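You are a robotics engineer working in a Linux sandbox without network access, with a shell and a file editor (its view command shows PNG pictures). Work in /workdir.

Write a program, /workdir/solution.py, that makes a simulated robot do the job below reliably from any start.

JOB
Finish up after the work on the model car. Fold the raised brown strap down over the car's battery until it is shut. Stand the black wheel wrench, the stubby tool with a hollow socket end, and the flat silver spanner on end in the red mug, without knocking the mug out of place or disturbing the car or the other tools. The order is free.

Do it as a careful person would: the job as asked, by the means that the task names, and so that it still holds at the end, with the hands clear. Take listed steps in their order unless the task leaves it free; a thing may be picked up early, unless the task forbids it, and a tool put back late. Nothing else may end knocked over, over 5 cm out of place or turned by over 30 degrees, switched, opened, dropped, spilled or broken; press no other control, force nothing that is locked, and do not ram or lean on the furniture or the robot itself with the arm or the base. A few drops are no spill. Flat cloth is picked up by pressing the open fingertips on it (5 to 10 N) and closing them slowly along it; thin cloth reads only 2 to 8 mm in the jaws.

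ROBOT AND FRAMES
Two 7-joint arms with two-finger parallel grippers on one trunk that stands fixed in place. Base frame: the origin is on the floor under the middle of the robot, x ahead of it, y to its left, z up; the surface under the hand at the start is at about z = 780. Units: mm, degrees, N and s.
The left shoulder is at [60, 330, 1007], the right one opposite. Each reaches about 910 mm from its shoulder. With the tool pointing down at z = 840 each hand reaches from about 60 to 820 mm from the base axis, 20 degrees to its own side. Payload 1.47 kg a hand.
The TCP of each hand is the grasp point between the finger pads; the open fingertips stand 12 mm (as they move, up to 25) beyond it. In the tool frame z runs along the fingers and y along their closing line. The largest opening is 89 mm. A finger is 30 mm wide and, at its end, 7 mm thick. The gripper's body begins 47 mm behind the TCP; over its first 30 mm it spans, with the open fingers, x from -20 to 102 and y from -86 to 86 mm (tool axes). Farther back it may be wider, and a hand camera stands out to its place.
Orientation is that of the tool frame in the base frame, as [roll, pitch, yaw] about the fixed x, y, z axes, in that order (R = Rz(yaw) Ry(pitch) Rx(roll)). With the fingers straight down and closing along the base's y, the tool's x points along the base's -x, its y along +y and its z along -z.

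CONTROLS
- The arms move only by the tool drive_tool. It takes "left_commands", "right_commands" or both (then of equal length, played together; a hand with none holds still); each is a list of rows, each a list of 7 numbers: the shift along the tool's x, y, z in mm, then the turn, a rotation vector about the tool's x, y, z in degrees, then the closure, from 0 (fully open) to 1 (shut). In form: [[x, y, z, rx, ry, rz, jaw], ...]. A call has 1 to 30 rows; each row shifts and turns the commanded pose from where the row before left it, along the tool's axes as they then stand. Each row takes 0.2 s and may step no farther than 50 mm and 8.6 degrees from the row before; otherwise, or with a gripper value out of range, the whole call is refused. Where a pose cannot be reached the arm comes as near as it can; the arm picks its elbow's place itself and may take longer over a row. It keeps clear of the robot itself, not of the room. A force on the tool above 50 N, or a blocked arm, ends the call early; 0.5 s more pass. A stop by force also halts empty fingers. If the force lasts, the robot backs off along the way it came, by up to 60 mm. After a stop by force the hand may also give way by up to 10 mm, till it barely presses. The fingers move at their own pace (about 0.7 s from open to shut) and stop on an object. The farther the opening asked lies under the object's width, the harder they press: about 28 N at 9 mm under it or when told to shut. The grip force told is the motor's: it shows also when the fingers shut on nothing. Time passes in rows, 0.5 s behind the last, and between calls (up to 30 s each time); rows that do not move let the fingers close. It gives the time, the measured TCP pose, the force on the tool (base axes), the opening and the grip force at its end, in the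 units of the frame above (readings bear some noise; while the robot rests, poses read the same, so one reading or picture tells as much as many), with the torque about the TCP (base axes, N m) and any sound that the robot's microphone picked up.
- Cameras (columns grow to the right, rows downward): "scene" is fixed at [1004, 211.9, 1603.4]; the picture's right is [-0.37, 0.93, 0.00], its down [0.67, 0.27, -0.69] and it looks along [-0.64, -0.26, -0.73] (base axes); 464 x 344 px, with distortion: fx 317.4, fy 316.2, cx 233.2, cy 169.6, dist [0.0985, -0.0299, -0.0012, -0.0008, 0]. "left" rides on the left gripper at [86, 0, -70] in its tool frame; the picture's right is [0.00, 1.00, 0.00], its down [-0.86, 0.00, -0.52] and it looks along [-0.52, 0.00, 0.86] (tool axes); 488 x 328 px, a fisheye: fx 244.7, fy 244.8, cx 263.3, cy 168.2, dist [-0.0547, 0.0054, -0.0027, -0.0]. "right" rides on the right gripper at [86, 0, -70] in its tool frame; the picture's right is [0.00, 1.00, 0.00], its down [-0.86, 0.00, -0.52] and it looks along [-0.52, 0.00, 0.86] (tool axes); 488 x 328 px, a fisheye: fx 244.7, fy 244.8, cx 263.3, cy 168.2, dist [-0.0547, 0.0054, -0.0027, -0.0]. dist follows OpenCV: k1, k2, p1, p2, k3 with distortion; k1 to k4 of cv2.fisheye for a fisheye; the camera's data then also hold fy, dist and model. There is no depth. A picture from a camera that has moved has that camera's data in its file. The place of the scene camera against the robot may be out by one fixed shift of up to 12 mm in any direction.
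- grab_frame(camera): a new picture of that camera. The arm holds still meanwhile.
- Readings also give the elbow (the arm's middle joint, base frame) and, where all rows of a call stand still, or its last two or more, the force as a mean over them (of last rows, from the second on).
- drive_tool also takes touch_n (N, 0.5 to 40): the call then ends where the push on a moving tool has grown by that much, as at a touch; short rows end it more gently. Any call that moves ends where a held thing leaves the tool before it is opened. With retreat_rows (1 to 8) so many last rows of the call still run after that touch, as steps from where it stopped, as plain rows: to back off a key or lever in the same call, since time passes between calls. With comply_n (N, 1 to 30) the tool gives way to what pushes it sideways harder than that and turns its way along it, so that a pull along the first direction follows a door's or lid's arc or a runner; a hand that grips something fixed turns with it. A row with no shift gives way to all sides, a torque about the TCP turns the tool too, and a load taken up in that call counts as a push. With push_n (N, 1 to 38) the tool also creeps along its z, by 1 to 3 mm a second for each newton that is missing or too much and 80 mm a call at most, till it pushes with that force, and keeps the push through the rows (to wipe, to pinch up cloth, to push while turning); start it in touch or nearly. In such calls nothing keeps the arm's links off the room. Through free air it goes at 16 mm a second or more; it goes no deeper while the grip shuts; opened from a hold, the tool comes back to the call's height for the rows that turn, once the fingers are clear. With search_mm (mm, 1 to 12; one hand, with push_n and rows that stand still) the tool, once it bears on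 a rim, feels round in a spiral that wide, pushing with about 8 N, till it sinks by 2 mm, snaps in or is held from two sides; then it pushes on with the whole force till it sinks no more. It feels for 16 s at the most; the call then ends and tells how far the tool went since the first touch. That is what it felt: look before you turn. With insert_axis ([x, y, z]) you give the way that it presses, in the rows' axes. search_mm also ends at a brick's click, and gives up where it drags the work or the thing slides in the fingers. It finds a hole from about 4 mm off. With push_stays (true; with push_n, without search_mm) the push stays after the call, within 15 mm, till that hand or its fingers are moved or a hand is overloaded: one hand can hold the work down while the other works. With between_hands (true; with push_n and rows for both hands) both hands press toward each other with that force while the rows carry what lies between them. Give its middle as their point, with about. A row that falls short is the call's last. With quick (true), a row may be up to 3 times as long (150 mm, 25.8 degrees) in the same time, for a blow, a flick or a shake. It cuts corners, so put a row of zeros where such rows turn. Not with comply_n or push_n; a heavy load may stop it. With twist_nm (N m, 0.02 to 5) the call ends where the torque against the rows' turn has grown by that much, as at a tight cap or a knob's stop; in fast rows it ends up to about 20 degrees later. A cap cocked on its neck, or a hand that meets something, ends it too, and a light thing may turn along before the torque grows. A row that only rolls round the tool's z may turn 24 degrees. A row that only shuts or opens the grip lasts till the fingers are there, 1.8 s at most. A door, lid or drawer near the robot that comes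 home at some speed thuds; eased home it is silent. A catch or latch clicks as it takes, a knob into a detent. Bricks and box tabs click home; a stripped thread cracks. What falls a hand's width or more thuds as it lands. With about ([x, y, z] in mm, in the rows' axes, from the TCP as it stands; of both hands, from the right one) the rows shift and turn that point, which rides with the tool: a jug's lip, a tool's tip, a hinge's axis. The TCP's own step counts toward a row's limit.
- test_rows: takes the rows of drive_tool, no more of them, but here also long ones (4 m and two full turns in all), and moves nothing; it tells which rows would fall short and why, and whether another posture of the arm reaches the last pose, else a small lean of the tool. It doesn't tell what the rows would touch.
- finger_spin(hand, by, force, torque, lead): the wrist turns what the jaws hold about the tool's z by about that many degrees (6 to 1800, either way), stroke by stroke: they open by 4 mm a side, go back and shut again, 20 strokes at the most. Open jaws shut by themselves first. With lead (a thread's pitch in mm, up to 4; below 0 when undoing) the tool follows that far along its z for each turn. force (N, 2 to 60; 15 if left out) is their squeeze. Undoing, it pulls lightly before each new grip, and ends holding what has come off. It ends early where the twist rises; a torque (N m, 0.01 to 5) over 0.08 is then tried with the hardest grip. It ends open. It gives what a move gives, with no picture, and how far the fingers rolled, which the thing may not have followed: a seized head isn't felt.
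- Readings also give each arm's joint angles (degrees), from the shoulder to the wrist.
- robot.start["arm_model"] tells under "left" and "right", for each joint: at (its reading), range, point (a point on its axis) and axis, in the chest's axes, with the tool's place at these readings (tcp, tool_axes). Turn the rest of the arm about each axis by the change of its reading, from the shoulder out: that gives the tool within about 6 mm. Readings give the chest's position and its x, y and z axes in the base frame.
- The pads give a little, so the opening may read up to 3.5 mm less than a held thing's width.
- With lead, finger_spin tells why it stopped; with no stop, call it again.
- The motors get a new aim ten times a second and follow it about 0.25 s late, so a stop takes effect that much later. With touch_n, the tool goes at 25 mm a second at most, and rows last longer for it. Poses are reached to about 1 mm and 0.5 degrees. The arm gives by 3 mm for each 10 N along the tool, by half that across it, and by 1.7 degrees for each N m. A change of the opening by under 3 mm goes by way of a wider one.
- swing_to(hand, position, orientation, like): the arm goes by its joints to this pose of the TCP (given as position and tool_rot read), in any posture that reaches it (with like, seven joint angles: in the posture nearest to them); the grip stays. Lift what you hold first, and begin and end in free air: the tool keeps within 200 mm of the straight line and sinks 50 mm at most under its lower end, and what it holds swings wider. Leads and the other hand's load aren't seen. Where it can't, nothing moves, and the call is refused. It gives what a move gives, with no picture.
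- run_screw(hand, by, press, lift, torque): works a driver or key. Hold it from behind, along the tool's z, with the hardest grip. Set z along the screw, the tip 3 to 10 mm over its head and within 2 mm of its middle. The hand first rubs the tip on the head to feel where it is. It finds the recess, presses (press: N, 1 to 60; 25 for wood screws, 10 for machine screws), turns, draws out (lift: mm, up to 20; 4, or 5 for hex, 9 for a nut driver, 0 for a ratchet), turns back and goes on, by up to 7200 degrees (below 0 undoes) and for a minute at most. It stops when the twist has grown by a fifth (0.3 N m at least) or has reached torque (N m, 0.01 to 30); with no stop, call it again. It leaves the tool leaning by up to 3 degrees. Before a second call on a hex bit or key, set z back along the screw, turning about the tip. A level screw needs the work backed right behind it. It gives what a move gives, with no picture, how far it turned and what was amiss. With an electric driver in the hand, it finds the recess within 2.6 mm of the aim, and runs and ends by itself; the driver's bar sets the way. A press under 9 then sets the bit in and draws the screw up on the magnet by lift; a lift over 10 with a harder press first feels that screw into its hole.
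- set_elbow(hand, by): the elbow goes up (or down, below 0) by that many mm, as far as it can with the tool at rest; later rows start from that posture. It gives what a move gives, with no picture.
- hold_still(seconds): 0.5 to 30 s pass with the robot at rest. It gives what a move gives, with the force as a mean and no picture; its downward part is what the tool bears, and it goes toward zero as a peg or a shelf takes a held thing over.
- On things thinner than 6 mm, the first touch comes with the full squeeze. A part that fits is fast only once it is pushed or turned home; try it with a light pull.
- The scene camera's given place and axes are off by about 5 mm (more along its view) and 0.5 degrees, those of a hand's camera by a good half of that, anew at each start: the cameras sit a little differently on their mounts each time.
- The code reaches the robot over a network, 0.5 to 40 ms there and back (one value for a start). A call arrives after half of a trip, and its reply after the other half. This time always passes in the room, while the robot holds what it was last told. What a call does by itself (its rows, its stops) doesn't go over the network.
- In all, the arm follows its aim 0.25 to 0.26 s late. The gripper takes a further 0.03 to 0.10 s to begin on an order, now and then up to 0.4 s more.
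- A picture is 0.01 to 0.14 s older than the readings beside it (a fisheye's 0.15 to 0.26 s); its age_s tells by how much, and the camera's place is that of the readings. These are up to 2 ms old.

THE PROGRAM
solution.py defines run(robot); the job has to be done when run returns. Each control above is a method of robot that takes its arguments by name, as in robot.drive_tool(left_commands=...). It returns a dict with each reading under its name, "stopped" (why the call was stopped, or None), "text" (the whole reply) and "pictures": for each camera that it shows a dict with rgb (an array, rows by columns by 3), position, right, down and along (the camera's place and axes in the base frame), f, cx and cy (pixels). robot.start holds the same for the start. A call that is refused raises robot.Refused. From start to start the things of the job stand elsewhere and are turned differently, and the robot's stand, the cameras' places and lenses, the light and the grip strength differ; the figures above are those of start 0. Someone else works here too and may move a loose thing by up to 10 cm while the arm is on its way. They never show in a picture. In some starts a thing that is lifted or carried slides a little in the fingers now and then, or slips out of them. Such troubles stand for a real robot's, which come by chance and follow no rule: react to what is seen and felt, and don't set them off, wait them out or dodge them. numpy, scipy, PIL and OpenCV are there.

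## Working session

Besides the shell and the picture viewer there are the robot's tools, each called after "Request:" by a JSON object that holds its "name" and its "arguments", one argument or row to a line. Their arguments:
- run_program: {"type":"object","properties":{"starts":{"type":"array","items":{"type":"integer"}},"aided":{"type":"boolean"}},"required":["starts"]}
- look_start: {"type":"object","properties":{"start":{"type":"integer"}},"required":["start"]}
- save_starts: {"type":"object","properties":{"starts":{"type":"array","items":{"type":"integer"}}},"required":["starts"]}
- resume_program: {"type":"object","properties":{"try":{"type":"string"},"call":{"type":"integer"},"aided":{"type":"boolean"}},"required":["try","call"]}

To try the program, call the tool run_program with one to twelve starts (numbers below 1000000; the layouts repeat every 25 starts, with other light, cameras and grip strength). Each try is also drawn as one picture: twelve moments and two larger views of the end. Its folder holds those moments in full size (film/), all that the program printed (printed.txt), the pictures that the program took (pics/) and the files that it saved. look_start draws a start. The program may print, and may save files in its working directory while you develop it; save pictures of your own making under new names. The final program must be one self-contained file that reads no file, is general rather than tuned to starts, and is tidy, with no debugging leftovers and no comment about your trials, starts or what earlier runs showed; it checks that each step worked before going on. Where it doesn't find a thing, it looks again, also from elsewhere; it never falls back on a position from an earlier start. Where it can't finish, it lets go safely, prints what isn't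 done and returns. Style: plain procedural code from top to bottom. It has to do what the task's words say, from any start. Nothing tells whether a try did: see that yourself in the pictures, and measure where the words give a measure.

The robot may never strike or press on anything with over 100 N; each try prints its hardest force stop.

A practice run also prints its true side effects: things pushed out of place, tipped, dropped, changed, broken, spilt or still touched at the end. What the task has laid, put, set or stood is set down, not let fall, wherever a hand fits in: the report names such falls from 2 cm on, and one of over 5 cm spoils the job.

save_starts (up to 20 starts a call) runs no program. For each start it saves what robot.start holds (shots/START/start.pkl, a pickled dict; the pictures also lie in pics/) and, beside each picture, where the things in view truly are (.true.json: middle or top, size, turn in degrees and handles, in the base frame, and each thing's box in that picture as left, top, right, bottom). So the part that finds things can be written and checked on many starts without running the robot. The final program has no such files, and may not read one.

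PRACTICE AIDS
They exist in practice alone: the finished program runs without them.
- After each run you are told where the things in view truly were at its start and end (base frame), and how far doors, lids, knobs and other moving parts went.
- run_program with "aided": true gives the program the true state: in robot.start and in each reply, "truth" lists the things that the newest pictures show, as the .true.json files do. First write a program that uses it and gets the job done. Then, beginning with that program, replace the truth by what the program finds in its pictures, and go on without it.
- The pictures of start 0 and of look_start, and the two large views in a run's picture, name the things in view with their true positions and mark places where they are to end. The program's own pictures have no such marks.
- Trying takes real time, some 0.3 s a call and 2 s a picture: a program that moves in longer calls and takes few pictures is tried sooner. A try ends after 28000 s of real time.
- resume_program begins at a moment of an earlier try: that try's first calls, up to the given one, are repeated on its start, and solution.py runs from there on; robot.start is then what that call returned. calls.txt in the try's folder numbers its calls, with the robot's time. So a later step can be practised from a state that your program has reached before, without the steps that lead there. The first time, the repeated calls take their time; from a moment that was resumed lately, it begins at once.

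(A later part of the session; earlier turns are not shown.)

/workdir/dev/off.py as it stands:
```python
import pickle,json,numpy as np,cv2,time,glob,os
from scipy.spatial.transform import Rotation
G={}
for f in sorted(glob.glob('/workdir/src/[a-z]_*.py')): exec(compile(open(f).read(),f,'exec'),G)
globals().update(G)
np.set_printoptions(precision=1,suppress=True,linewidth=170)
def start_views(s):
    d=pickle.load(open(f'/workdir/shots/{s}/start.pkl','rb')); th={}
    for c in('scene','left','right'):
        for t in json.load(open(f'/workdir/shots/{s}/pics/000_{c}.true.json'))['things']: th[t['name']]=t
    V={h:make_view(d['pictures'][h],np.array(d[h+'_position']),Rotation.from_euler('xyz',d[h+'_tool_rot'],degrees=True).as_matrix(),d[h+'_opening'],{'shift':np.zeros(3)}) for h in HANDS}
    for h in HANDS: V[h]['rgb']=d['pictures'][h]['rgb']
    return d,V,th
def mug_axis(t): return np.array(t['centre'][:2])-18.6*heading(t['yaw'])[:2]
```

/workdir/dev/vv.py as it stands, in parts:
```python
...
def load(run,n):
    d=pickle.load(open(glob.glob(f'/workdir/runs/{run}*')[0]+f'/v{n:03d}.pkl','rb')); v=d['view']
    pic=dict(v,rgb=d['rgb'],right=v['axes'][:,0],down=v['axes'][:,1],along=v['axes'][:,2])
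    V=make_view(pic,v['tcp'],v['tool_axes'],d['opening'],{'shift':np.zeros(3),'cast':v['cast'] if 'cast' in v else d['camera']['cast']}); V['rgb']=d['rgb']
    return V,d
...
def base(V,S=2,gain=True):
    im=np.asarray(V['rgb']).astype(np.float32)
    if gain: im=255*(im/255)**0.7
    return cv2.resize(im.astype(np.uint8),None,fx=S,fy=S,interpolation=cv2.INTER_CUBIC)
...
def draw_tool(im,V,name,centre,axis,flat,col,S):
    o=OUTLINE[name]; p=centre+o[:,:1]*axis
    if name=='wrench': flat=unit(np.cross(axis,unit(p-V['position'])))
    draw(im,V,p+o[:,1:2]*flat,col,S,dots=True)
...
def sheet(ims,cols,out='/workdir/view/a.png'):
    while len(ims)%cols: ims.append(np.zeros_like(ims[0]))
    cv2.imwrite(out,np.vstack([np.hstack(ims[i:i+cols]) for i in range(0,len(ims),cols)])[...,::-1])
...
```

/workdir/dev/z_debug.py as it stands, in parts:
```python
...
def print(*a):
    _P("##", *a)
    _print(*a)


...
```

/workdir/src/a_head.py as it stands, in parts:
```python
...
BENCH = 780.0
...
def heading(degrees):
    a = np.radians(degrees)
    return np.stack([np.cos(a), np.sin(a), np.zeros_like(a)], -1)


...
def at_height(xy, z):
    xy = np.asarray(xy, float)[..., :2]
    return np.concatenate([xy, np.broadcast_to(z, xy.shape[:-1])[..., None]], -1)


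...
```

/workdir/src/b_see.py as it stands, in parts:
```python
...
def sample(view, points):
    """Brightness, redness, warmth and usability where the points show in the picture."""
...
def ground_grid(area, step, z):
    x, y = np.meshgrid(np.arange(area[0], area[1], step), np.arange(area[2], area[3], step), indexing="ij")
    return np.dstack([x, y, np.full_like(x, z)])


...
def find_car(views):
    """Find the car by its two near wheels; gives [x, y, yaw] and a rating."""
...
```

Request:
{"name": "run_program", "arguments": {
  "starts": [18,19,20,21,22,23,24,13],
  "aided": true
}}

```text
start 18: the program ran to its end; ended at 184 s after 103 calls; force stops 0; side effects: none; picture: runs/013_start18/film.png
truly, at the start (base frame, mm): wheel wrench middle [384.0, -361.0, 793.0], turned -47.0 degrees; mug middle [308.0, -158.0, 827.0], turned 116.0 degrees; car stand middle [792.0, -16.0, 818.0], turned -90.0 degrees; spanner middle [520.0, 161.0, 784.0], turned -95.0 degrees; left battery strap middle [753.0, -108.0, 953.0], turned to 60.0 degrees (shut 0.0, open 100.0); marker pen middle [340.0, 180.0, 789.0], turned -90.0 degrees; rear left wheel nut middle [650.0, -176.0, 880.0], turned -90.0 degrees; front left wheel nut middle [650.0, 154.0, 880.0], turned -90.0 degrees; rear left body pad middle [700.0, -234.0, 955.0], turned to -0.0 degrees (shut -12.0, open 12.0); front left wheel middle [672.0, 154.0, 880.0], turned -90.0 degrees; rear left wheel middle [672.0, -176.0, 880.0], turned -90.0 degrees; front left tyre warmer middle [672.0, 154.0, 879.0], turned -90.0 degrees; rear left tyre warmer middle [671.0, -176.0, 879.0], turned -90.0 degrees; front left steering knuckle middle [682.0, 154.0, 882.0], turned to 0.0 degrees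 (shut -18.0, open 18.0); front left body pad middle [740.0, 237.0, 922.0], turned to -0.0 degrees (shut -12.0, open 12.0)
truly, at the end (base frame, mm): wheel wrench middle [300.0, -182.0, 850.0], turned 128.0 degrees; mug middle [308.0, -158.0, 827.0], turned 116.0 degrees; car stand middle [792.0, -16.0, 818.0], turned -90.0 degrees; spanner middle [338.0, -152.0, 870.0], turned 44.0 degrees; left battery strap middle [754.0, -65.0, 881.0], turned to -0.0 degrees (shut 0.0, open 100.0)
truly, parts that move: left battery strap turns from 0 (shut) to 100 (open) degrees: 60 at the start, -0 to 60 on the way, -0 at the end; rear left body pad turns from -12 (shut) to 12 (open) degrees: -0 at the start, -0 to -0 on the way, -0 at the end; front left steering knuckle turns from -18 (shut) to 18 (open) degrees: 0 at the start, 0 to 0 on the way, 0 at the end; front left body pad turns from -12 (shut) to 12 (open) degrees: -0 at the start, -0 to -0 on the way, -0 at the end; rear right body pad turns from -12 (shut) to 12 (open) degrees: -0 at the start, -0 to -0 on the way, -0 at the end; right battery strap turns from 0 (shut) to 100 (open) degrees: -0 at the start, -0 to -0 on the way, -0 at the end; motor fan rotor turns from 0 (shut) to 360 (open) degrees: 0 at the start, 0 to 0 on the way, -0 at the end; front left wheel hub turns from 0 (shut) to 360 (open) degrees: -0 at the start, -0 to -0 on the way, -0 at the end
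The strap is shut and both tools stand in the mug.

start 19: the program ran to its end; ended at 277 s after 151 calls; force stops 0; side effects: none; picture: runs/013_start19/film.png
truly, at the start (base frame, mm): wheel wrench middle [358.0, -176.0, 793.0], turned 140.0 degrees; mug middle [467.0, -67.0, 827.0], turned 175.0 degrees; car stand middle [792.0, 84.0, 818.0], turned -90.0 degrees; spanner middle [445.0, 433.0, 784.0], turned 60.0 degrees; left battery strap middle [754.0, -8.0, 953.0], turned to 60.0 degrees (shut 0.0, open 100.0); rear left body pad middle [700.0, -134.0, 955.0], turned to -0.0 degrees (shut -12.0, open 12.0); rear left wheel nut middle [650.0, -76.0, 880.0], turned -90.0 degrees; marker pen middle [340.0, 280.0, 789.0], turned -90.0 degrees; rear left wheel middle [672.0, -76.0, 880.0], turned -90.0 degrees; rear left tyre warmer middle [671.0, -76.0, 879.0], turned -90.0 degrees; front left wheel nut middle [650.0, 254.0, 880.0], turned -90.0 degrees; front left wheel middle [672.0, 254.0, 880.0], turned -90.0 degrees; front left tyre warmer middle [672.0, 254.0, 879.0], turned -90.0 degrees; front left steering knuckle middle [682.0, 254.0, 882.0], turned to 0.0 degrees (shut -18.0, open 18.0)
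truly, at the end (base frame, mm): wheel wrench middle [494.0, -84.0, 850.0], turned 10.0 degrees; mug middle [467.0, -67.0, 827.0], turned 175.0 degrees; car stand middle [792.0, 84.0, 818.0], turned -90.0 degrees; spanner middle [462.0, -48.0, 870.0], turned 134.0 degrees; left battery strap middle [754.0, 35.0, 881.0], turned to -0.0 degrees (shut 0.0, open 100.0)
truly, parts that move: left battery strap turns from 0 (shut) to 100 (open) degrees: 60 at the start, -0 to 60 on the way, -0 at the end; rear left body pad turns from -12 (shut) to 12 (open) degrees: -0 at the start, -0 to -0 on the way, -0 at the end; front left steering knuckle turns from -18 (shut) to 18 (open) degrees: 0 at the start, 0 to 0 on the way, 0 at the end; right battery strap turns from 0 (shut) to 100 (open) degrees: -0 at the start, -0 to -0 on the way, -0 at the end; motor fan rotor turns from 0 (shut) to 360 (open) degrees: 0 at the start, 0 to 0 on the way, 0 at the end; rear left wheel hub turns from 0 (shut) to 360 (open) degrees: 0 at the start, 0 to 0 on the way, 0 at the end; rear right body pad turns from -12 (shut) to 12 (open) degrees: -0 at the start, -0 to -0 on the way, -0 at the end; front left body pad turns from -12 (shut) to 12 (open) degrees: -0 at the start, -0 to -0 on the way, -0 at the end
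Looking from elsewhere: the left arm cannot swing to where it should
Wrench: the wrench has moved
Spanner: the spanner slipped out of the fingers
The strap is shut and both tools stand in the mug.

start 20: the program ran to its end; ended at 193 s after 103 calls; force stops 0; side effects: none; picture: runs/013_start20/film.png
truly, at the start (base frame, mm): wheel wrench middle [358.0, -293.0, 793.0], turned 109.0 degrees; mug middle [251.0, -71.0, 827.0], turned -12.0 degrees; car stand middle [742.0, 34.0, 818.0], turned -90.0 degrees; spanner middle [358.0, 177.0, 784.0], turned -81.0 degrees; left battery strap middle [703.0, -58.0, 953.0], turned to 60.0 degrees (shut 0.0, open 100.0); front left wheel nut middle [600.0, 204.0, 880.0], turned -90.0 degrees; rear left body pad middle [650.0, -184.0, 955.0], turned to -0.0 degrees (shut -12.0, open 12.0); front left wheel middle [622.0, 204.0, 880.0], turned -90.0 degrees; front left tyre warmer middle [622.0, 204.0, 879.0], turned -90.0 degrees; marker pen middle [290.0, 230.0, 789.0], turned -90.0 degrees; front left steering knuckle middle [632.0, 204.0, 882.0], turned to 0.0 degrees (shut -18.0, open 18.0); rear left wheel nut middle [600.0, -126.0, 880.0], turned -90.0 degrees; rear left wheel middle [622.0, -126.0, 880.0], turned -90.0 degrees; rear left tyre warmer middle [621.0, -126.0, 879.0], turned -90.0 degrees; motor fan rotor middle [679.0, 100.0, 876.0], turned to 0.0 degrees (shut 0.0, open 360.0); black battery plug middle [689.0, 46.0, 888.0], turned -90.0 degrees
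truly, at the end (base frame, mm): wheel wrench middle [214.0, -73.0, 850.0], turned -12.0 degrees; mug middle [251.0, -71.0, 827.0], turned -12.0 degrees; car stand middle [742.0, 34.0, 818.0], turned -90.0 degrees; spanner middle [263.0, -69.0, 869.0], turned -7.0 degrees; left battery strap middle [704.0, -15.0, 881.0], turned to -0.0 degrees (shut 0.0, open 100.0)
truly, parts that move: left battery strap turns from 0 (shut) to 100 (open) degrees: 60 at the start, -0 to 60 on the way, -0 at the end; rear left body pad turns from -12 (shut) to 12 (open) degrees: -0 at the start, -0 to -0 on the way, -0 at the end; front left steering knuckle turns from -18 (shut) to 18 (open) degrees: 0 at the start, 0 to 0 on the way, 0 at the end; motor fan rotor turns from 0 (shut) to 360 (open) degrees: 0 at the start, 0 to 0 on the way, -0 at the end; rear right body pad turns from -12 (shut) to 12 (open) degrees: -0 at the start, -0 to -0 on the way, -0 at the end; right battery strap turns from 0 (shut) to 100 (open) degrees: -0 at the start, -0 to -0 on the way, -0 at the end; middle body pad turns from -4 (shut) to 44 (open) degrees: -0 at the start, -0 to -0 on the way, -0 at the end; rear left wheel hub turns from 0 (shut) to 360 (open) degrees: 0 at the start, 0 to 0 on the way, 0 at the end
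The strap is shut and both tools stand in the mug.

start 21: the program ran to its end; ended at 311 s after 151 calls; force stops 0; side effects: none; picture: runs/013_start21/film.png
truly, at the start (base frame, mm): wheel wrench middle [430.0, -324.0, 793.0], turned 116.0 degrees; mug middle [464.0, -64.0, 827.0], turned 55.0 degrees; car stand middle [842.0, 84.0, 818.0], turned -90.0 degrees; spanner middle [512.0, 438.0, 784.0], turned -127.0 degrees; left battery strap middle [804.0, -8.0, 953.0], turned to 60.0 degrees (shut 0.0, open 100.0); marker pen middle [390.0, 280.0, 789.0], turned -90.0 degrees; rear left body pad middle [750.0, -134.0, 955.0], turned to -0.0 degrees (shut -12.0, open 12.0); rear left wheel middle [722.0, -76.0, 880.0], turned -90.0 degrees; rear left tyre warmer middle [721.0, -76.0, 879.0], turned -90.0 degrees
truly, at the end (base frame, mm): wheel wrench middle [443.0, -96.0, 850.0], turned 96.0 degrees; mug middle [464.0, -64.0, 827.0], turned 55.0 degrees; car stand middle [842.0, 84.0, 818.0], turned -90.0 degrees; spanner middle [453.0, -57.0, 860.0], turned 107.0 degrees; left battery strap middle [804.0, 35.0, 881.0], turned to -0.0 degrees (shut 0.0, open 100.0)
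truly, parts that move: left battery strap turns from 0 (shut) to 100 (open) degrees: 60 at the start, -0 to 60 on the way, -0 at the end; rear left body pad turns from -12 (shut) to 12 (open) degrees: -0 at the start, -0 to -0 on the way, -0 at the end; motor fan rotor turns from 0 (shut) to 360 (open) degrees: 0 at the start, 0 to 0 on the way, -0 at the end; rear right body pad turns from -12 (shut) to 12 (open) degrees: -0 at the start, -0 to -0 on the way, -0 at the end; right battery strap turns from 0 (shut) to 100 (open) degrees: -0 at the start, -0 to -0 on the way, -0 at the end; rear left wheel hub turns from 0 (shut) to 360 (open) degrees: 0 at the start, 0 to 0 on the way, 0 at the end; front left wheel hub turns from 0 (shut) to 360 (open) degrees: -0 at the start, -0 to -0 on the way, -0 at the end; front left steering knuckle turns from -18 (shut) to 18 (open) degrees: 0 at the start, 0 to 0 on the way, 0 at the end
Wrench: the wrench has moved
Spanner: no arm gets at the spanner
Spanner: the spanner is no longer where it was
The strap is shut and both tools stand in the mug.

start 22: the program ran to its end; ended at 192 s after 104 calls; force stops 0; side effects: none; picture: runs/013_start22/film.png
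truly, at the start (base frame, mm): wheel wrench middle [342.0, -245.0, 793.0], turned -39.0 degrees; mug middle [297.0, -49.0, 827.0], turned -126.0 degrees; car stand middle [742.0, 35.0, 818.0], turned -90.0 degrees; spanner middle [369.0, 347.0, 784.0], turned 85.0 degrees; left battery strap middle [704.0, -58.0, 953.0], turned to 60.0 degrees (shut 0.0, open 100.0); marker pen middle [290.0, 230.0, 789.0], turned -90.0 degrees; front left wheel middle [622.0, 204.0, 880.0], turned -90.0 degrees; front left tyre warmer middle [622.0, 204.0, 879.0], turned -90.0 degrees; front left steering knuckle middle [632.0, 204.0, 882.0], turned to 0.0 degrees (shut -18.0, open 18.0); rear left body pad middle [650.0, -184.0, 955.0], turned to -0.0 degrees (shut -12.0, open 12.0); rear left wheel nut middle [600.0, -126.0, 880.0], turned -90.0 degrees; rear left wheel middle [622.0, -126.0, 880.0], turned -90.0 degrees; rear left tyre warmer middle [622.0, -126.0, 879.0], turned -90.0 degrees; front left body pad middle [690.0, 287.0, 922.0], turned to -0.0 degrees (shut -12.0, open 12.0); motor fan rotor middle [679.0, 100.0, 876.0], turned to 0.0 degrees (shut 0.0, open 360.0); middle body pad middle [751.0, 200.0, 943.0], turned to -0.0 degrees (shut -4.0, open 44.0)
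truly, at the end (base frame, mm): wheel wrench middle [293.0, -33.0, 850.0], turned -134.0 degrees; mug middle [297.0, -49.0, 827.0], turned -126.0 degrees; car stand middle [742.0, 35.0, 818.0], turned -90.0 degrees; spanner middle [332.0, -14.0, 872.0], turned 34.0 degrees; left battery strap middle [704.0, -15.0, 881.0], turned to -0.0 degrees (shut 0.0, open 100.0)
truly, parts that move: left battery strap turns from 0 (shut) to 100 (open) degrees: 60 at the start, -0 to 60 on the way, -0 at the end; front left steering knuckle turns from -18 (shut) to 18 (open) degrees: 0 at the start, 0 to 0 on the way, 0 at the end; rear left body pad turns from -12 (shut) to 12 (open) degrees: -0 at the start, -0 to -0 on the way, -0 at the end; front left body pad turns from -12 (shut) to 12 (open) degrees: -0 at the start, -0 to -0 on the way, -0 at the end; motor fan rotor turns from 0 (shut) to 360 (open) degrees: 0 at the start, 0 to 0 on the way, -0 at the end; middle body pad turns from -4 (shut) to 44 (open) degrees: -0 at the start, -0 to -0 on the way, -0 at the end; rear right body pad turns from -12 (shut) to 12 (open) degrees: -0 at the start, -0 to -0 on the way, -0 at the end; right battery strap turns from 0 (shut) to 100 (open) degrees: -0 at the start, -0 to -0 on the way, -0 at the end
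The strap is shut and both tools stand in the mug.

start 23: the program ran to its end; ended at 247 s after 127 calls; force stops 0; side effects: none; picture: runs/013_start23/film.png
truly, at the start (base frame, mm): wheel wrench middle [221.0, -130.0, 793.0], turned 26.0 degrees; mug middle [267.0, 86.0, 827.0], turned 59.0 degrees; car stand middle [742.0, 84.0, 818.0], turned -90.0 degrees; spanner middle [451.0, 296.0, 784.0], turned 80.0 degrees; left battery strap middle [704.0, -8.0, 953.0], turned to 60.0 degrees (shut 0.0, open 100.0); rear left body pad middle [650.0, -134.0, 955.0], turned to -0.0 degrees (shut -12.0, open 12.0); marker pen middle [290.0, 280.0, 789.0], turned -90.0 degrees; rear left wheel middle [622.0, -76.0, 880.0], turned -90.0 degrees; front left wheel middle [622.0, 254.0, 880.0], turned -90.0 degrees; rear left tyre warmer middle [621.0, -76.0, 879.0], turned -90.0 degrees; front left tyre warmer middle [622.0, 254.0, 879.0], turned -90.0 degrees; front left steering knuckle middle [632.0, 254.0, 882.0], turned to 0.0 degrees (shut -18.0, open 18.0)
truly, at the end (base frame, mm): wheel wrench middle [252.0, 86.0, 850.0], turned 60.0 degrees; mug middle [267.0, 86.0, 827.0], turned 59.0 degrees; car stand middle [742.0, 84.0, 818.0], turned -90.0 degrees; spanner middle [281.0, 48.0, 873.0], turned -28.0 degrees; left battery strap middle [704.0, 35.0, 881.0], turned to -0.0 degrees (shut 0.0, open 100.0)
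truly, parts that move: left battery strap turns from 0 (shut) to 100 (open) degrees: 60 at the start, -0 to 60 on the way, -0 at the end; rear left body pad turns from -12 (shut) to 12 (open) degrees: -0 at the start, -0 to -0 on the way, -0 at the end; front left steering knuckle turns from -18 (shut) to 18 (open) degrees: 0 at the start, 0 to 0 on the way, 0 at the end; rear right body pad turns from -12 (shut) to 12 (open) degrees: -0 at the start, -0 to -0 on the way, -0 at the end; right battery strap turns from 0 (shut) to 100 (open) degrees: -0 at the start, -0 to -0 on the way, -0 at the end; motor fan rotor turns from 0 (shut) to 360 (open) degrees: 0 at the start, 0 to 0 on the way, -0 at the end; front left wheel hub turns from 0 (shut) to 360 (open) degrees: -0 at the start, -0 to -0 on the way, -0 at the end; rear left wheel hub turns from 0 (shut) to 360 (open) degrees: 0 at the start, 0 to 0 on the way, 0 at the end
Wrench: the wrench was not found
The strap is shut and both tools stand in the mug.

start 24: the program ran to its end; ended at 193 s after 104 calls; force stops 0; side effects: none; picture: runs/013_start24/film.png
truly, at the start (base frame, mm): wheel wrench middle [300.0, -306.0, 793.0], turned 152.0 degrees; mug middle [242.0, -1.0, 827.0], turned 117.0 degrees; car stand middle [742.0, 34.0, 818.0], turned -90.0 degrees; spanner middle [411.0, 64.0, 784.0], turned 46.0 degrees; left battery strap middle [703.0, -58.0, 953.0], turned to 60.0 degrees (shut 0.0, open 100.0); front left wheel nut middle [600.0, 204.0, 880.0], turned -90.0 degrees; marker pen middle [290.0, 230.0, 789.0], turned -90.0 degrees; front left wheel middle [622.0, 204.0, 880.0], turned -90.0 degrees; front left tyre warmer middle [622.0, 204.0, 879.0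], turned -90.0 degrees; front left steering knuckle middle [632.0, 204.0, 882.0], turned to 0.0 degrees (shut -18.0, open 18.0); rear left body pad middle [650.0, -184.0, 955.0], turned to -0.0 degrees (shut -12.0, open 12.0); rear left wheel nut middle [600.0, -126.0, 880.0], turned -90.0 degrees; motor fan rotor middle [679.0, 100.0, 876.0], turned to 0.0 degrees (shut 0.0, open 360.0); rear left wheel middle [622.0, -126.0, 880.0], turned -90.0 degrees; front left body pad middle [690.0, 287.0, 922.0], turned to -0.0 degrees (shut -12.0, open 12.0); rear left tyre warmer middle [621.0, -126.0, 879.0], turned -90.0 degrees
truly, at the end (base frame, mm): wheel wrench middle [232.0, -19.0, 850.0], turned -75.0 degrees; mug middle [242.0, -1.0, 827.0], turned 117.0 degrees; car stand middle [742.0, 34.0, 818.0], turned -90.0 degrees; spanner middle [276.0, 2.0, 873.0], turned 28.0 degrees; left battery strap middle [704.0, -15.0, 881.0], turned to -0.0 degrees (shut 0.0, open 100.0)
truly, parts that move: left battery strap turns from 0 (shut) to 100 (open) degrees: 60 at the start, -0 to 60 on the way, -0 at the end; front left steering knuckle turns from -18 (shut) to 18 (open) degrees: 0 at the start, 0 to 0 on the way, 0 at the end; rear left body pad turns from -12 (shut) to 12 (open) degrees: -0 at the start, -0 to -0 on the way, -0 at the end; motor fan rotor turns from 0 (shut) to 360 (open) degrees: 0 at the start, 0 to 0 on the way, 0 at the end; front left body pad turns from -12 (shut) to 12 (open) degrees: -0 at the start, -0 to -0 on the way, -0 at the end; rear right body pad turns from -12 (shut) to 12 (open) degrees: -0 at the start, -0 to -0 on the way, -0 at the end; right battery strap turns from 0 (shut) to 100 (open) degrees: -0 at the start,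 -0 to -0 on the way, -0 at the end; middle body pad turns from -4 (shut) to 44 (open) degrees: -0 at the start, -0 to -0 on the way, -0 at the end
The strap is shut and both tools stand in the mug.

start 13: the program ran to its end; ended at 271 s after 134 calls; force stops 0; side effects: none; picture: runs/013_start13/film.png
truly, at the start (base frame, mm): wheel wrench middle [209.0, -206.0, 793.0], turned -94.0 degrees; mug middle [321.0, -120.0, 827.0], turned -162.0 degrees; car stand middle [742.0, 84.0, 818.0], turned -90.0 degrees; spanner middle [348.0, 331.0, 784.0], turned -103.0 degrees; left battery strap middle [704.0, -8.0, 953.0], turned to 60.0 degrees (shut 0.0, open 100.0); rear left body pad middle [650.0, -134.0, 955.0], turned to -0.0 degrees (shut -12.0, open 12.0); front left wheel nut middle [600.0, 254.0, 880.0], turned -90.0 degrees; marker pen middle [290.0, 280.0, 789.0], turned -90.0 degrees; rear left wheel middle [622.0, -76.0, 880.0], turned -90.0 degrees; rear left tyre warmer middle [621.0, -76.0, 879.0], turned -90.0 degrees; front left wheel middle [622.0, 254.0, 880.0], turned -90.0 degrees; front left tyre warmer middle [622.0, 254.0, 879.0], turned -90.0 degrees; front left steering knuckle middle [632.0, 254.0, 882.0], turned to 0.0 degrees (shut -18.0, open 18.0); motor fan rotor middle [679.0, 150.0, 876.0], turned to 0.0 degrees (shut 0.0, open 360.0); black battery plug middle [689.0, 96.0, 888.0], turned -90.0 degrees; front left body pad middle [690.0, 337.0, 922.0], turned to -0.0 degrees (shut -12.0, open 12.0)
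truly, at the end (base frame, mm): wheel wrench middle [321.0, -122.0, 850.0], turned -164.0 degrees; mug middle [321.0, -120.0, 827.0], turned -162.0 degrees; car stand middle [742.0, 84.0, 818.0], turned -90.0 degrees; spanner middle [357.0, -90.0, 869.0], turned -131.0 degrees; left battery strap middle [704.0, 35.0, 881.0], turned to -0.0 degrees (shut 0.0, open 100.0)
truly, parts that move: left battery strap turns from 0 (shut) to 100 (open) degrees: 60 at the start, -0 to 60 on the way, -0 at the end; rear left body pad turns from -12 (shut) to 12 (open) degrees: -0 at the start, -0 to -0 on the way, -0 at the end; front left steering knuckle turns from -18 (shut) to 18 (open) degrees: 0 at the start, 0 to 0 on the way, 0 at the end; motor fan rotor turns from 0 (shut) to 360 (open) degrees: 0 at the start, 0 to 0 on the way, -0 at the end; front left body pad turns from -12 (shut) to 12 (open) degrees: -0 at the start, -0 to -0 on the way, -0 at the end; rear right body pad turns from -12 (shut) to 12 (open) degrees: -0 at the start, -0 to -0 on the way, -0 at the end; right battery strap turns from 0 (shut) to 100 (open) degrees: -0 at the start, -0 to -0 on the way, -0 at the end; rear left wheel hub turns from 0 (shut) to 360 (open) degrees: 0 at the start, 0 to 0 on the way, 0 at the end
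The strap is shut and both tools stand in the mug.
```

```bash
cd /workdir; ./L 013_start23 | grep -B28 -A9 "was not found" | cut -c1-150; echo; ./L 013_start21 | tail -32 | cut -c1-160
```

```text
[ 97   173s]   v26 mug [257.2  71.8] r=0.49 err [-0.2  1.7] 0.1s
[ 98   177s] swing left -> [ 166.6  -18.9 1051.   225.   -10. ] q [ 73.2 -17.9   4.4 120.7  -7.1  82.7 -56.4]
[100   179s] swing left -> [ 347.9  -18.9 1051.   -45.   -10. ] q [54.4  3.4 -4.5 97.6  1.  88.9  5.1]
[101   179s]   v26 standing wrench foot [ 6.2 23. ] lean 5 to -146 r=0.21 err [7.1 5.8 0.8] tilt 90 0.7s
[101   179s]   v26 find wrench [234.8  95.2 154.2 875. ] r=0.13 err [-17.2   9.2] 94.1 0.3s
[101   179s]   v26 standing spanner foot [-25.  -2.] lean 9 to 0 r=0.21 err [-35.4  21.8   1. ] tilt 101 5.7s
[101   179s]   v26 find spanner [211.8 102.2 268.9 875. ] r=0.16 err [-69.2  54.2] -63.1 0.8s
[102   189s] swing left -> [ 236.3   92.7 1083.6  -45.    12. ] q [ 50.8 -46.3   2.6 138.8   0.4  75.5   7.8]
[103   189s]   v29 mug [257.5  72.5] r=0.47 err [0.1 2.4] 0.2s
[104   191s] swing left -> [ 166.9  -18.1 1051.   225.   -10. ] q [ 72.7 -18.    4.9 120.8  -7.   82.7 -56.7]
[106   193s] swing left -> [ 348.1  -18.1 1051.   -45.   -10. ] q [53.8  3.2 -4.1 98.   1.  88.8  4.9]
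[107   193s]   v29 standing wrench foot [ 4.2 23. ] lean 4 to -149 r=0.22 err [5.9 7.3 0.8] tilt 90 1.0s
[107   193s]   v29 find wrench [237.   98.  148.4 875. ] r=0.12 err [-15.  12.] 88.4 0.3s
[107   193s]   v29 standing spanner foot [  3.  -29.6] lean 4 to 0 r=0.22 err [-14.6  -5.1   1.8] tilt 101 6.2s
[107   193s]   v29 find spanner [210.5 122.5  90.4 875. ] r=0.15 err [-70.5  74.5] 118.4 0.8s
[108   204s] swing left -> [ 259.1   20.9 1083.6  -45.    12. ] q [ 56.2 -31.5   2.1 130.1  -1.8  69.5  13.6]
[109   204s]   v32 find wrench [249.   94.5 116.2 780. ] r=0.13 err [-3.   8.5] 56.2 0.5s
[110   206s] swing left -> [ 370.4  250.  1083.6    0.    12. ] q [ 13.8 -40.9   2.  136.   -1.8  73.2  15.8]
[111   206s]   v33 find wrench [307.5 277.   81.1 780. ] r=0.00 err [ 55.5 191. ] 21.1 0.8s
[112   209s] swing left -> [ 479.1   20.9 1083.6  -45.    12. ] q [ 35.   -1.7   0.5 103.1   2.2  66.8 -10.3]
[113   209s]   v34 find wrench [ 601.  -104.5  272.5  780. ] r=0.01 err [ 349.  -190.5] -147.5 0.4s
[114   212s] swing left -> [ 379.1 -229.1 1083.6  -45.    12. ] q [61.9 25.6 -0.6 67.1 -3.3 76.  16.9]
[115   212s]   v35 find wrench [ 515.  -287.   273.8  780. ] r=0.10 err [ 263. -373.] -146.2 0.5s
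[116   214s] swing left -> [ 350.   420.4 1083.6   90.    12. ] q [-18.1 -36.9   6.9 131.4  -7.8  82.6  78.2]
[117   214s]   v36 find wrench [566.5 566.5  -1.4 780. ] r=0.34 err [314.5 480.5] -61.4 0.4s
[118   218s] swing left -> [ 360.  660. 1180.  170.    0.] q [-40.7  -2.3  -6.7  84.2  -0.2  97.9 122.5]
[119   220s] swing right -> [ 370.9 -429.1 1083.6  225.    12. ] q [-18.6 -24.2   6.4 120.5  -7.4  90.1 122.6]
[120   220s]   v37 find wrench [ 567.5 -334.   360.   780. ] r=0.38 err [ 315.5 -420. ] -60.0 0.4s
[120   220s] ## Wrench: the wrench was not found
[121   223s] swing right -> [ 229.2   63.9 1083.6   17.    12. ] q [ 64.2 -15.7   6.7 116.1  -8.5  72.8  55.9]
[122   223s]   v38 mug [258.   73.8] r=0.52 err [0.6 3.7] 0.2s
[123   226s] swing right -> [ 295.5  -48.8 1051.   -73.   -10. ] q [ 53.  -26.4  -6.6 129.8   5.9  71.3 118.2]
[125   231s] swing right -> [ 135.4   36.3 1051.   197.   -10. ] q [  77.9  -23.8    4.8  127.6   -7.5   72.4 -112.7]
[126   231s]   v38 standing wrench foot [-6.2 23. ] lean 5 to -90 r=0.44 err [-0.2  5.7  0.8] tilt 90 1.7s
[126   231s]   v38 find wrench [234.5  96.2 155.2 875. ] r=0.12 err [-17.5  10.2] 95.2 0.4s
[126   231s]   v38 standing spanner foot [  5.2 -11.4] lean 14 to -32 r=0.31 err [-0.1  3.3 -0.6] tilt 101 7.3s
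[126   231s]   v38 find spanner [213.5 119.8  89.8 875. ] r=0.15 err [-67.5  71.8] 117.8 0.6s
[127   247s] swing right -> [ 360. -660. 1180.  190.    0.] q [-32.3  -2.2 -15.   83.9  -0.4  98.2 122.5]

[132   256s] swing left -> [ 270.2 -166.5 1068.2  -89.7   45. ] q [ 67.8 -12.5  -3.6 130.3  41.7  26.2 -57.8]
[133   256s]   v39 find spanner [ 179.5 -300.5  270.3  780. ] r=0.34 err [-273.5 -243.5] 163.3 0.7s
[133   256s]   v39 mug [ 341.2 -160. ] r=0.01 err [-112.1  -80.8] 0.1s
[133   256s]   grip right end 1 fit [ 84.    0.  118.3  45. ] open 33.0 merit 4.3 stand True 1.8s
[133   256s] ## Spanner: no arm gets at the spanner
[133   256s]   grip right end 1 fit [ 84.    0.  118.3  45. ] open 33.0 merit 4.3 stand True 1.8s
[134   265s] swing left -> [ 360.  660. 1180.  170.    0.] q [-37.5  -2.2 -10.   84.   -0.2  98.1 122.7]
[135   268s] swing right -> [ 179.2 -244.5 1068.2  -89.7   45. ] q [ 48.7 -36.3  14.5 136.  -16.1 117.5 144.6]
[136   268s]   v40 find spanner [ 271.5 -252.5  270.7  780. ] r=0.33 err [-181.5 -195.5] 163.7 0.9s
[136   268s]   v40 mug [ 333.  -207.2] r=0.00 err [-120.3 -128. ] 0.1s
[136   268s]   grip left end 1 fit [ 84.    0.  118.3  45. ] open 23.0 merit 2.4 stand True 2.1s
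[137   274s] swing right -> [ 360. -660. 1180.  190.    0.] q [-44.3  -1.9  -3.4  83.7   0.   98.3 122.5]
[138   278s] swing left -> [ 270.8 -196.5 1068.2  -89.3   45. ] q [ 64.6  -7.3   1.2 125.4  41.7  25.  -56. ]
[139   278s]   v41 find spanner [ 179.5 -248.5   90.3  780. ] r=0.32 err [-273.5 -191.5] -16.7 0.9s
[139   278s]   v41 mug [ 343.  -177.2] r=0.01 err [-110.3  -98. ] 0.1s
[139   278s]   grip left end -1 fit [ 65.8   0.  125.6  53. ] open 33.0 merit 5.0 stand True 2.0s
[140   282s] swing left -> [ 179.2 -195.6 1067.   -89.7   53. ] q [ 94.7 -14.7 -13.8 137.7  45.5   6.3 -53.2]
[141   282s]   v42 find spanner [ 270.5 -255.   269.6  780. ] r=0.29 err [-182.5 -198. ] 162.6 1.1s
[141   282s] ## Spanner: the spanner is no longer where it was
[142   288s] swing left -> [ 360.  660. 1180.  170.    0.] q [-33.1  -2.  -14.1  83.8  -0.6  98.2 122.9]
[143   290s] swing right -> [ 176.4 -219.1 1083.6  -84.    12. ] q [ 39.3 -55.9   8.8 138.3  -2.5 104.7 127.4]
[144   290s]   v43 find spanner [ 271. -311.  270.  780.] r=0.27 err [-182. -254.] 163.0 1.2s
[145   294s] swing right -> [ 429.5  -60.4 1083.6  -39.    12. ] q [ 37.9  -6.4   3.9 105.9 -11.6  78.6  82.9]
[146   294s]   v44 mug [452.8 -77.2] r=0.52 err [-0.6  2. ] 0.1s
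[147   296s] swing right -> [ 466.1 -204.7 1051.   -84.   -10. ] q [ 15.1 -11.8  -2.9 116.3   9.7  74.6  93.8]
[149   298s] swing right -> [ 580.2  -63.9 1051.     6.   -10. ] q [ 24.7  34.7   1.6  53.4   2.6 101.4  20.4]
[150   298s]   v44 standing wrench foot [-14.  -4.] lean 7 to -70 r=0.36 err [-1.7  7.7  0.5] tilt 90 1.3s
[150   298s]   v44 find wrench [438.2 -42.8  92.7 875. ] r=0.17 err [-4.8 53.2] -3.3 0.5s
[150   298s]   v44 standing spanner foot [ 13.  -27.6] lean 34 to 106 r=0.30 err [-0.6 -1.8  0.4] tilt 125 7.4s
[150   298s]   v44 find spanner [440.8 -26.2 110.6 875. ] r=0.19 err [-12.2  30.8] 3.6 0.5s
[151   311s] swing right -> [ 360. -660. 1180.  190.    0.] q [-39.4  -2.   -8.   83.7  -0.4  98.4 122.7]
[151   311s] ## The strap is shut and both tools stand in the mug.
```

```bash
cd /workdir; ./L 013_start21 | awk -F'[][ ]+' '$2>=88 && $2<=132' | cut -c1-160
```

```text
[ 88   153s]   v24 held spanner d=[-1.1  0.  -2.   0. ] reach 127 r=0.54 err(tool) [ 2.3 -1.1  0.9] tilt 1 true(tool) [14.1  1.1 49. ] 0.6s
[ 89   155s] drive right -> [483.9 403.4 828.9  52.9  45. ]  F [0.6, 0.1, -1.3] op 14.7
[ 90   156s] drive right -> [483.9 403.4 928.9  52.9  45. ]  F [0.4, 0.3, -0.4] op 14.7
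[ 92   164s] drive right -> [ 559.3  -84.2 1055.   105.   -10. ]  F [0.1, -0.7, -1.2] op 14.7
[ 93   164s]   v25 held spanner d=[-1.3  0.  -1.3  0. ] reach 125 r=0.49 err(tool) [ 0.5 -1.   0.1] tilt 54 true(tool) [14.2  1.  48.9] 0.8s
[ 93   164s]   v25 mug [452.2 -81.2] r=0.53 err [-1.1 -2. ] 0.1s
[ 93   164s]   spot [ 2. 18.] lean 6 worth 5.4
[ 95   168s] drive right -> [ 448.   -39.8 1065.3  105.   -45. ]  F [1.0, 0.4, -1.6] op 14.7
[ 96   168s]   v26 held spanner d=[-2.2  0.  -3.5 -0.7] reach 123 r=0.35 err(tool) [-1.  -1.2 -1.9] tilt 89 true(tool) [14.   1.2 49.5] 1.5s
[ 97   173s] drive right -> [ 447.8  -39.1 1012.5  105.   -45.7]  F [0.2, -0.1, 0.3] op 14.7
[ 98   173s]   v27 held spanner d=[1.9 0.3 0.9 0.7] reach 125 r=0.43 err(tool) [ 2.1 -1.2 -1.6] tilt 90 true(tool) [13.6  1.5 49.3] 0.8s
[ 98   173s]   spot [ 2. 18.] lean 6 worth 5.4
[ 99   177s] drive right -> [447.8 -39.1 961.5 105.  -45.7]  F [-0.4, -0.2, 0.2] op 14.7
[101   181s] drive right -> [444.6 -27.2 921.5 105.  -51.2]  F [0.1, 0.0, -0.5] op 14.7
[102   183s] drive right -> [444.6 -27.2 915.5 105.  -51.2] told [444.6 -27.2 899.5 105.  -51.2] TOUCH F [-1.1, -0.8, 0.0] op 14.7
[104   186s] drive right -> [431.5  21.8 956.2 105.  -51.2]  F [0.0, 0.4, 0.2] op 39.9
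[106   188s] drive right -> [431.5  21.8 986.2 105.  -51.2]  F [-0.7, 1.3, 0.6] op 39.9
[107   189s] drive right -> [ 431.5   21.8 1075.   105.   -51.2]  F [0.0, 0.5, 0.0] op 39.9
[108   191s] swing right -> [ 460.9 -109.5 1083.6  107.    12. ] q [ 27.   -5.7  -3.9 105.3  11.8  79.3 -85.9]
[110   192s]   v29 mug [453.2 -80.5] r=0.51 err [-0.1 -1.3] 0.1s
[111   195s] swing right -> [ 513.4   32.7 1051.    62.   -10. ] q [ 40.9  32.7  -1.3  56.8  -3.   99.6 -22.4]
[113   197s] swing right -> [ 566.4 -140.7 1051.   -28.   -10. ] q [18.  19.1 -1.1 77.7  7.6 90.3 44.6]
[114   197s]   v29 standing wrench foot [-18.2   7.8] lean 13 to -76 r=0.32 err [-4.6 10.2 -0.5] tilt 90 1.1s
[114   197s]   v29 find wrench [441.8 -47.   89.6 875. ] r=0.19 err [-1.2 49. ] -6.4 0.3s
[114   197s]   v29 standing spanner foot [ 2.5 -8. ] lean 23 to 96 r=0.19 err [-0.4  1.6  8.3] tilt 125 5.9s
[114   197s]   v29 find spanner [ 494.2 -114.5  282.7  875. ] r=0.14 err [ 41.2 -57.5] 175.7 0.7s
[115   207s] swing right -> [ 471.7   -8.6 1083.6   17.    12. ] q [ 30.1  -0.7   9.8 101.8  -5.1  67.9  24.5]
[116   207s]   v32 find spanner [ 544.5 -216.   270.3  780. ] r=0.24 err [  91.5 -159. ] 163.3 0.7s
[117   210s] swing right -> [ 251.7   -8.6 1083.6   17.    12. ] q [ 56.5 -27.4   6.1 126.3  -5.9  72.6  46.3]
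[118   210s]   v33 find spanner [ 184.5 -146.    89.6  780. ] r=0.43 err [-268.5  -89. ] -17.4 0.7s
[118   210s]   grip right end -1 fit [ 79.    0.  113.3  45. ] open 33.0 merit 4.8 stand True 1.8s
[119   215s] swing right -> [ 184.8  -97.  1068.2  269.6   45. ] q [ 77.6  -6.2  -3.6 110.6 -12.9 119.1 162.7]
[120   215s]   v34 find spanner [ 271.5 -107.5  270.3  780. ] r=0.30 err [-181.5  -50.5] 163.3 1.1s
[120   215s]   v34 mug [456.  -76.2] r=0.42 err [2.7 3. ] 0.2s
[120   215s]   grip left end -1 fit [99.8  0.  84.  29. ] open 33.0 merit 4.8 stand True 1.8s
[121   222s] swing right -> [ 360. -660. 1180.  190.    0.] q [-32.6  -2.2 -14.7  84.1  -0.4  98.  122.9]
[122   225s] swing left -> [ 271.8 -148.5 1069.1   90.3   29. ] q [ 77.1  48.  -19.1  29.9   0.7 129.6 151.6]
[123   225s]   v35 find spanner [ 177.  -223.    88.9  780. ] r=0.42 err [-276. -166.] -18.1 1.2s
[123   225s]   v35 mug [452.5 -79. ] r=0.43 err [-0.8  0.2] 0.2s
[123   225s]   grip left end -1 fit [ 79.    0.  113.3  45. ] open 33.0 merit 5.4 stand True 2.1s
[124   233s] swing left -> [ 178.  -174.  1068.2  268.9   45. ] q [ 81.9 -18.   -5.6 137.3  28.6  19.  -39.2]
[125   233s]   v36 find spanner [ 271. -180.  270.  780.] r=0.35 err [-182. -123.] 163.0 1.0s
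[125   233s]   v36 mug [ 336.5 -177.2] r=0.01 err [-116.8  -98. ] 0.1s
[125   233s]   grip left end 1 fit [ 84.    0.  118.3  45. ] open 23.0 merit 2.4 stand True 2.1s
[126   237s] swing left -> [ 271.  -124.  1068.2  270.    45. ] q [ 69.9 -20.   -8.6 136.6  38.8  28.2 -58.2]
[127   237s]   v37 find spanner [ 180.5 -274.   270.7  780. ] r=0.34 err [-272.5 -217. ] 163.7 0.8s
[127   237s]   v37 mug [ 335.2 -172.8] r=0.01 err [-118.1  -93.5] 0.1s
[127   237s]   grip right end 1 fit [ 84.    0.  118.3  45. ] open 33.0 merit 4.7 stand True 2.2s
[128   245s] swing left -> [ 360.  660. 1180.  170.    0.] q [-41.   -2.2  -6.6  84.1  -0.1  98.  122.5]
[129   247s] swing right -> [ 179.8 -218.  1068.2  -89.3   45. ] q [ 37.4 -33.7  25.  132.6 -13.  115.4 141.5]
[130   247s]   v38 find spanner [ 270.5 -222.5  270.3  780. ] r=0.34 err [-182.5 -165.5] 163.3 0.6s
[130   247s]   v38 mug [ 325.2 -198.8] r=0.00 err [-128.1 -119.5] 0.0s
[130   247s]   grip left end 1 fit [ 84.    0.  118.3  45. ] open 23.0 merit 2.4 stand True 1.5s
[131   252s] swing right -> [ 360. -660. 1180.  190.    0.] q [-44.3  -1.7  -3.4  83.4   0.1  98.5 122.5]
[132   256s] swing left -> [ 270.2 -166.5 1068.2  -89.7   45. ] q [ 67.8 -12.5  -3.6 130.3  41.7  26.2 -57.8]
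```

```bash
cd /workdir/dev; O=0 python3 vv.py 013_start23 1.0 26 27 28 38 39 40
```

```text
(no output)
```

View /workdir/view/a.png

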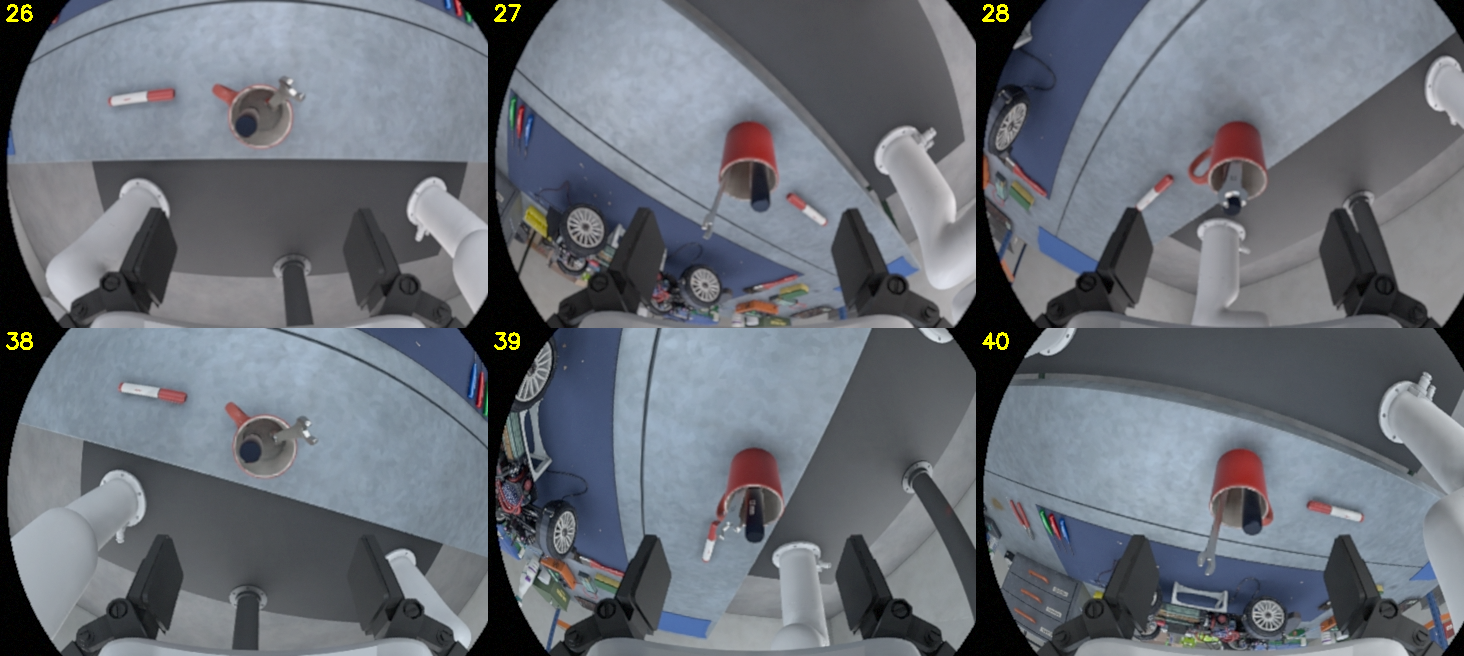

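```bash
cd /workdir/dev; cat > t16.py <<'E'
from vv import *
ims=[]
for n,p in ((29,None),(30,None),(31,None),(33,[184.5,-146,89.6,780]),(34,[271.5,-107.5,270.3,780]),(36,[271,-180,270,780])):
    V,d=load('013_start21',n); im=base(V,1.0)
    if p: draw_tool(im,V,'spanner',at_height(p,784),heading(p[2]),heading(p[2]+90),(255,255,0),1.0)
    ims.append(im)
sheet(ims,3)
E
python3 t16.py
```

```text
(no output)
```

View /workdir/view/a.png

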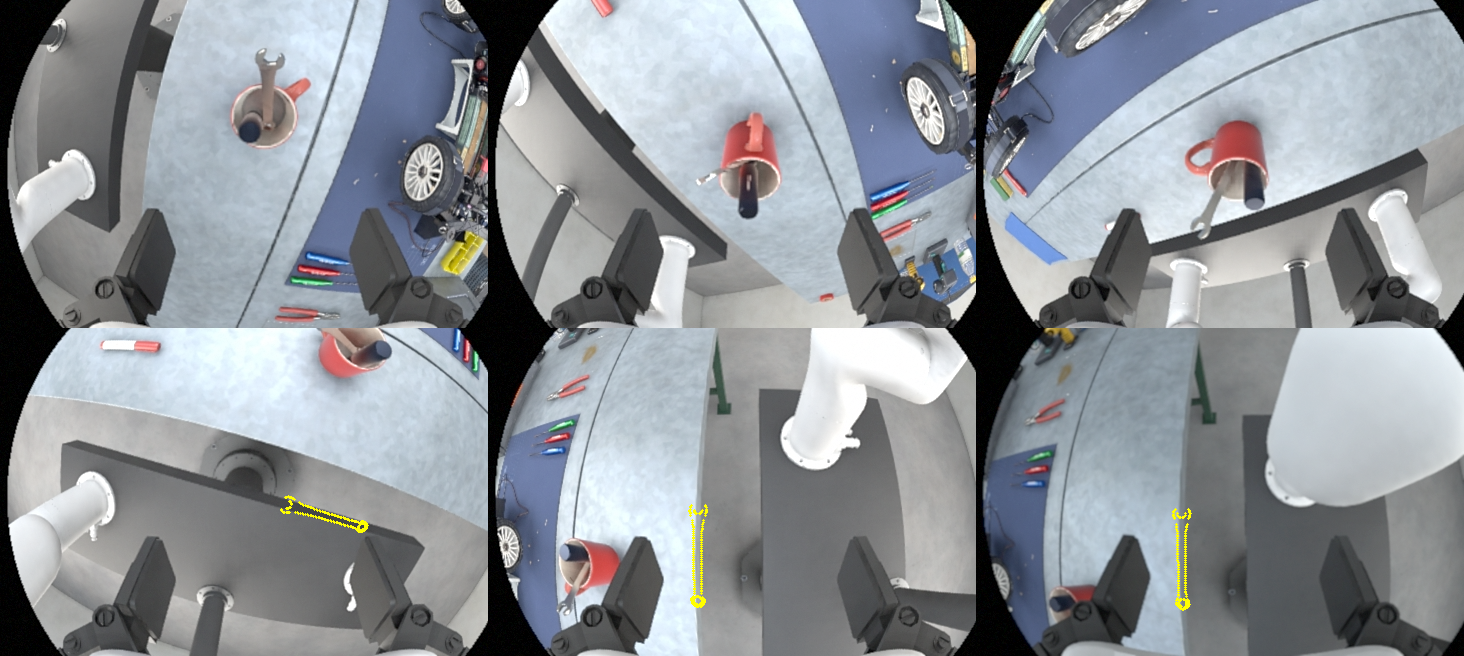

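```bash
cd /workdir/dev; cat > t17.py <<'E'
from vv import *
import re
def triples():
    for f in sorted(glob.glob('/workdir/runs/01[1-9]*/log.txt'))+sorted(glob.glob('/workdir/runs/009*/log.txt')):
        run=f.split('/')[3]; L=open(f).read().split('\n'); done=set()
        for i,l in enumerate(L):
            m=re.search(r'v(\d+) find (wrench|spanner) \[.* 875\. *\]',l)
            if m and int(m.group(1)) not in done:
                done.add(int(m.group(1))); yield run,int(m.group(1))
if __name__=='__main__':
  T=[]
  for run,n in triples():
    try: Vs=[load(run+'',k) for k in (n,n+1,n+2)]
    except Exception as e: print(run,n,e); continue
    d=Vs[2][1]; mug=d['scene']['mug']; tr=d['truth']
    st={nm:(np.array(tr[t]['centre']) if t in tr else None) for nm,t in (('wrench','wheel wrench'),('spanner','spanner'))}
    ins={nm:c is not None and np.linalg.norm(c[:2]-mug)<45 and c[2]>830 for nm,c in st.items()}
    T.append((run,n,[v for v,_ in Vs],mug,st,ins))
  pickle.dump(T,open('/tmp/triples.pkl','wb'))
  print(len(T), sum(t[5]['wrench'] for t in T), sum(t[5]['spanner'] for t in T))
E
sed -i "s#glob.glob(f'/workdir/runs/{run}\*')\[0\]#sorted(glob.glob(f'/workdir/runs/{run}*'))[0]#" vv.py; python3 t17.py
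cat > t18.py <<'E'
from vv import *
# bench edge against the car
for s in range(0,25,2):
    d,V,th=start_views(s); car,_=find_car(list(V.values()))
    out=[]
    for v in V.values():
        g=ground_grid((100,420,-300,300),2.0,BENCH); l,r,w,seen=sample(v,g)
        dl=np.where(seen[2:]&seen[:-2],l[2:]-l[:-2],0).sum(1); out.append(g[1+np.argmax(dl),0,0]-car[0])
    print(s,car,out)
E
python3 t18.py
```

```text
58 56 34
0 [ 598.5 -127.2   -0.1] [np.float64(-420.5), np.float64(-428.5)]
2 [ 598.9 -125.8    0. ] [np.float64(-424.875), np.float64(-426.875)]
4 [651.4 -75.5   0.2] [np.float64(-431.375), np.float64(-423.375)]
6 [ 650.6 -126.9    0. ] [np.float64(-426.625), np.float64(-426.625)]
8 [ 651.8 -125.4    0.6] [np.float64(-427.75), np.float64(-429.75)]
10 [ 648.  -176.8    0.1] [np.float64(-428.0), np.float64(-468.0)]
12 [ 651.8 -176.4    0.6] [np.float64(-427.75), np.float64(-435.75)]
14 [ 648.8 -179.4    0.4] [np.float64(-424.75), np.float64(-424.75)]
16 [ 598.1 -126.1    0.2] [np.float64(-424.125), np.float64(-426.125)]
18 [ 647.2 -179.4   -0.4] [np.float64(-423.25), np.float64(-423.25)]
20 [ 597.4 -129.5    0.4] [np.float64(-427.375), np.float64(-425.375)]
22 [ 596.6 -129.5   -0.2] [np.float64(-418.625), np.float64(-428.625)]
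24 [ 597.  -131.4   -0.5] [np.float64(-423.0), np.float64(-419.0)]
```

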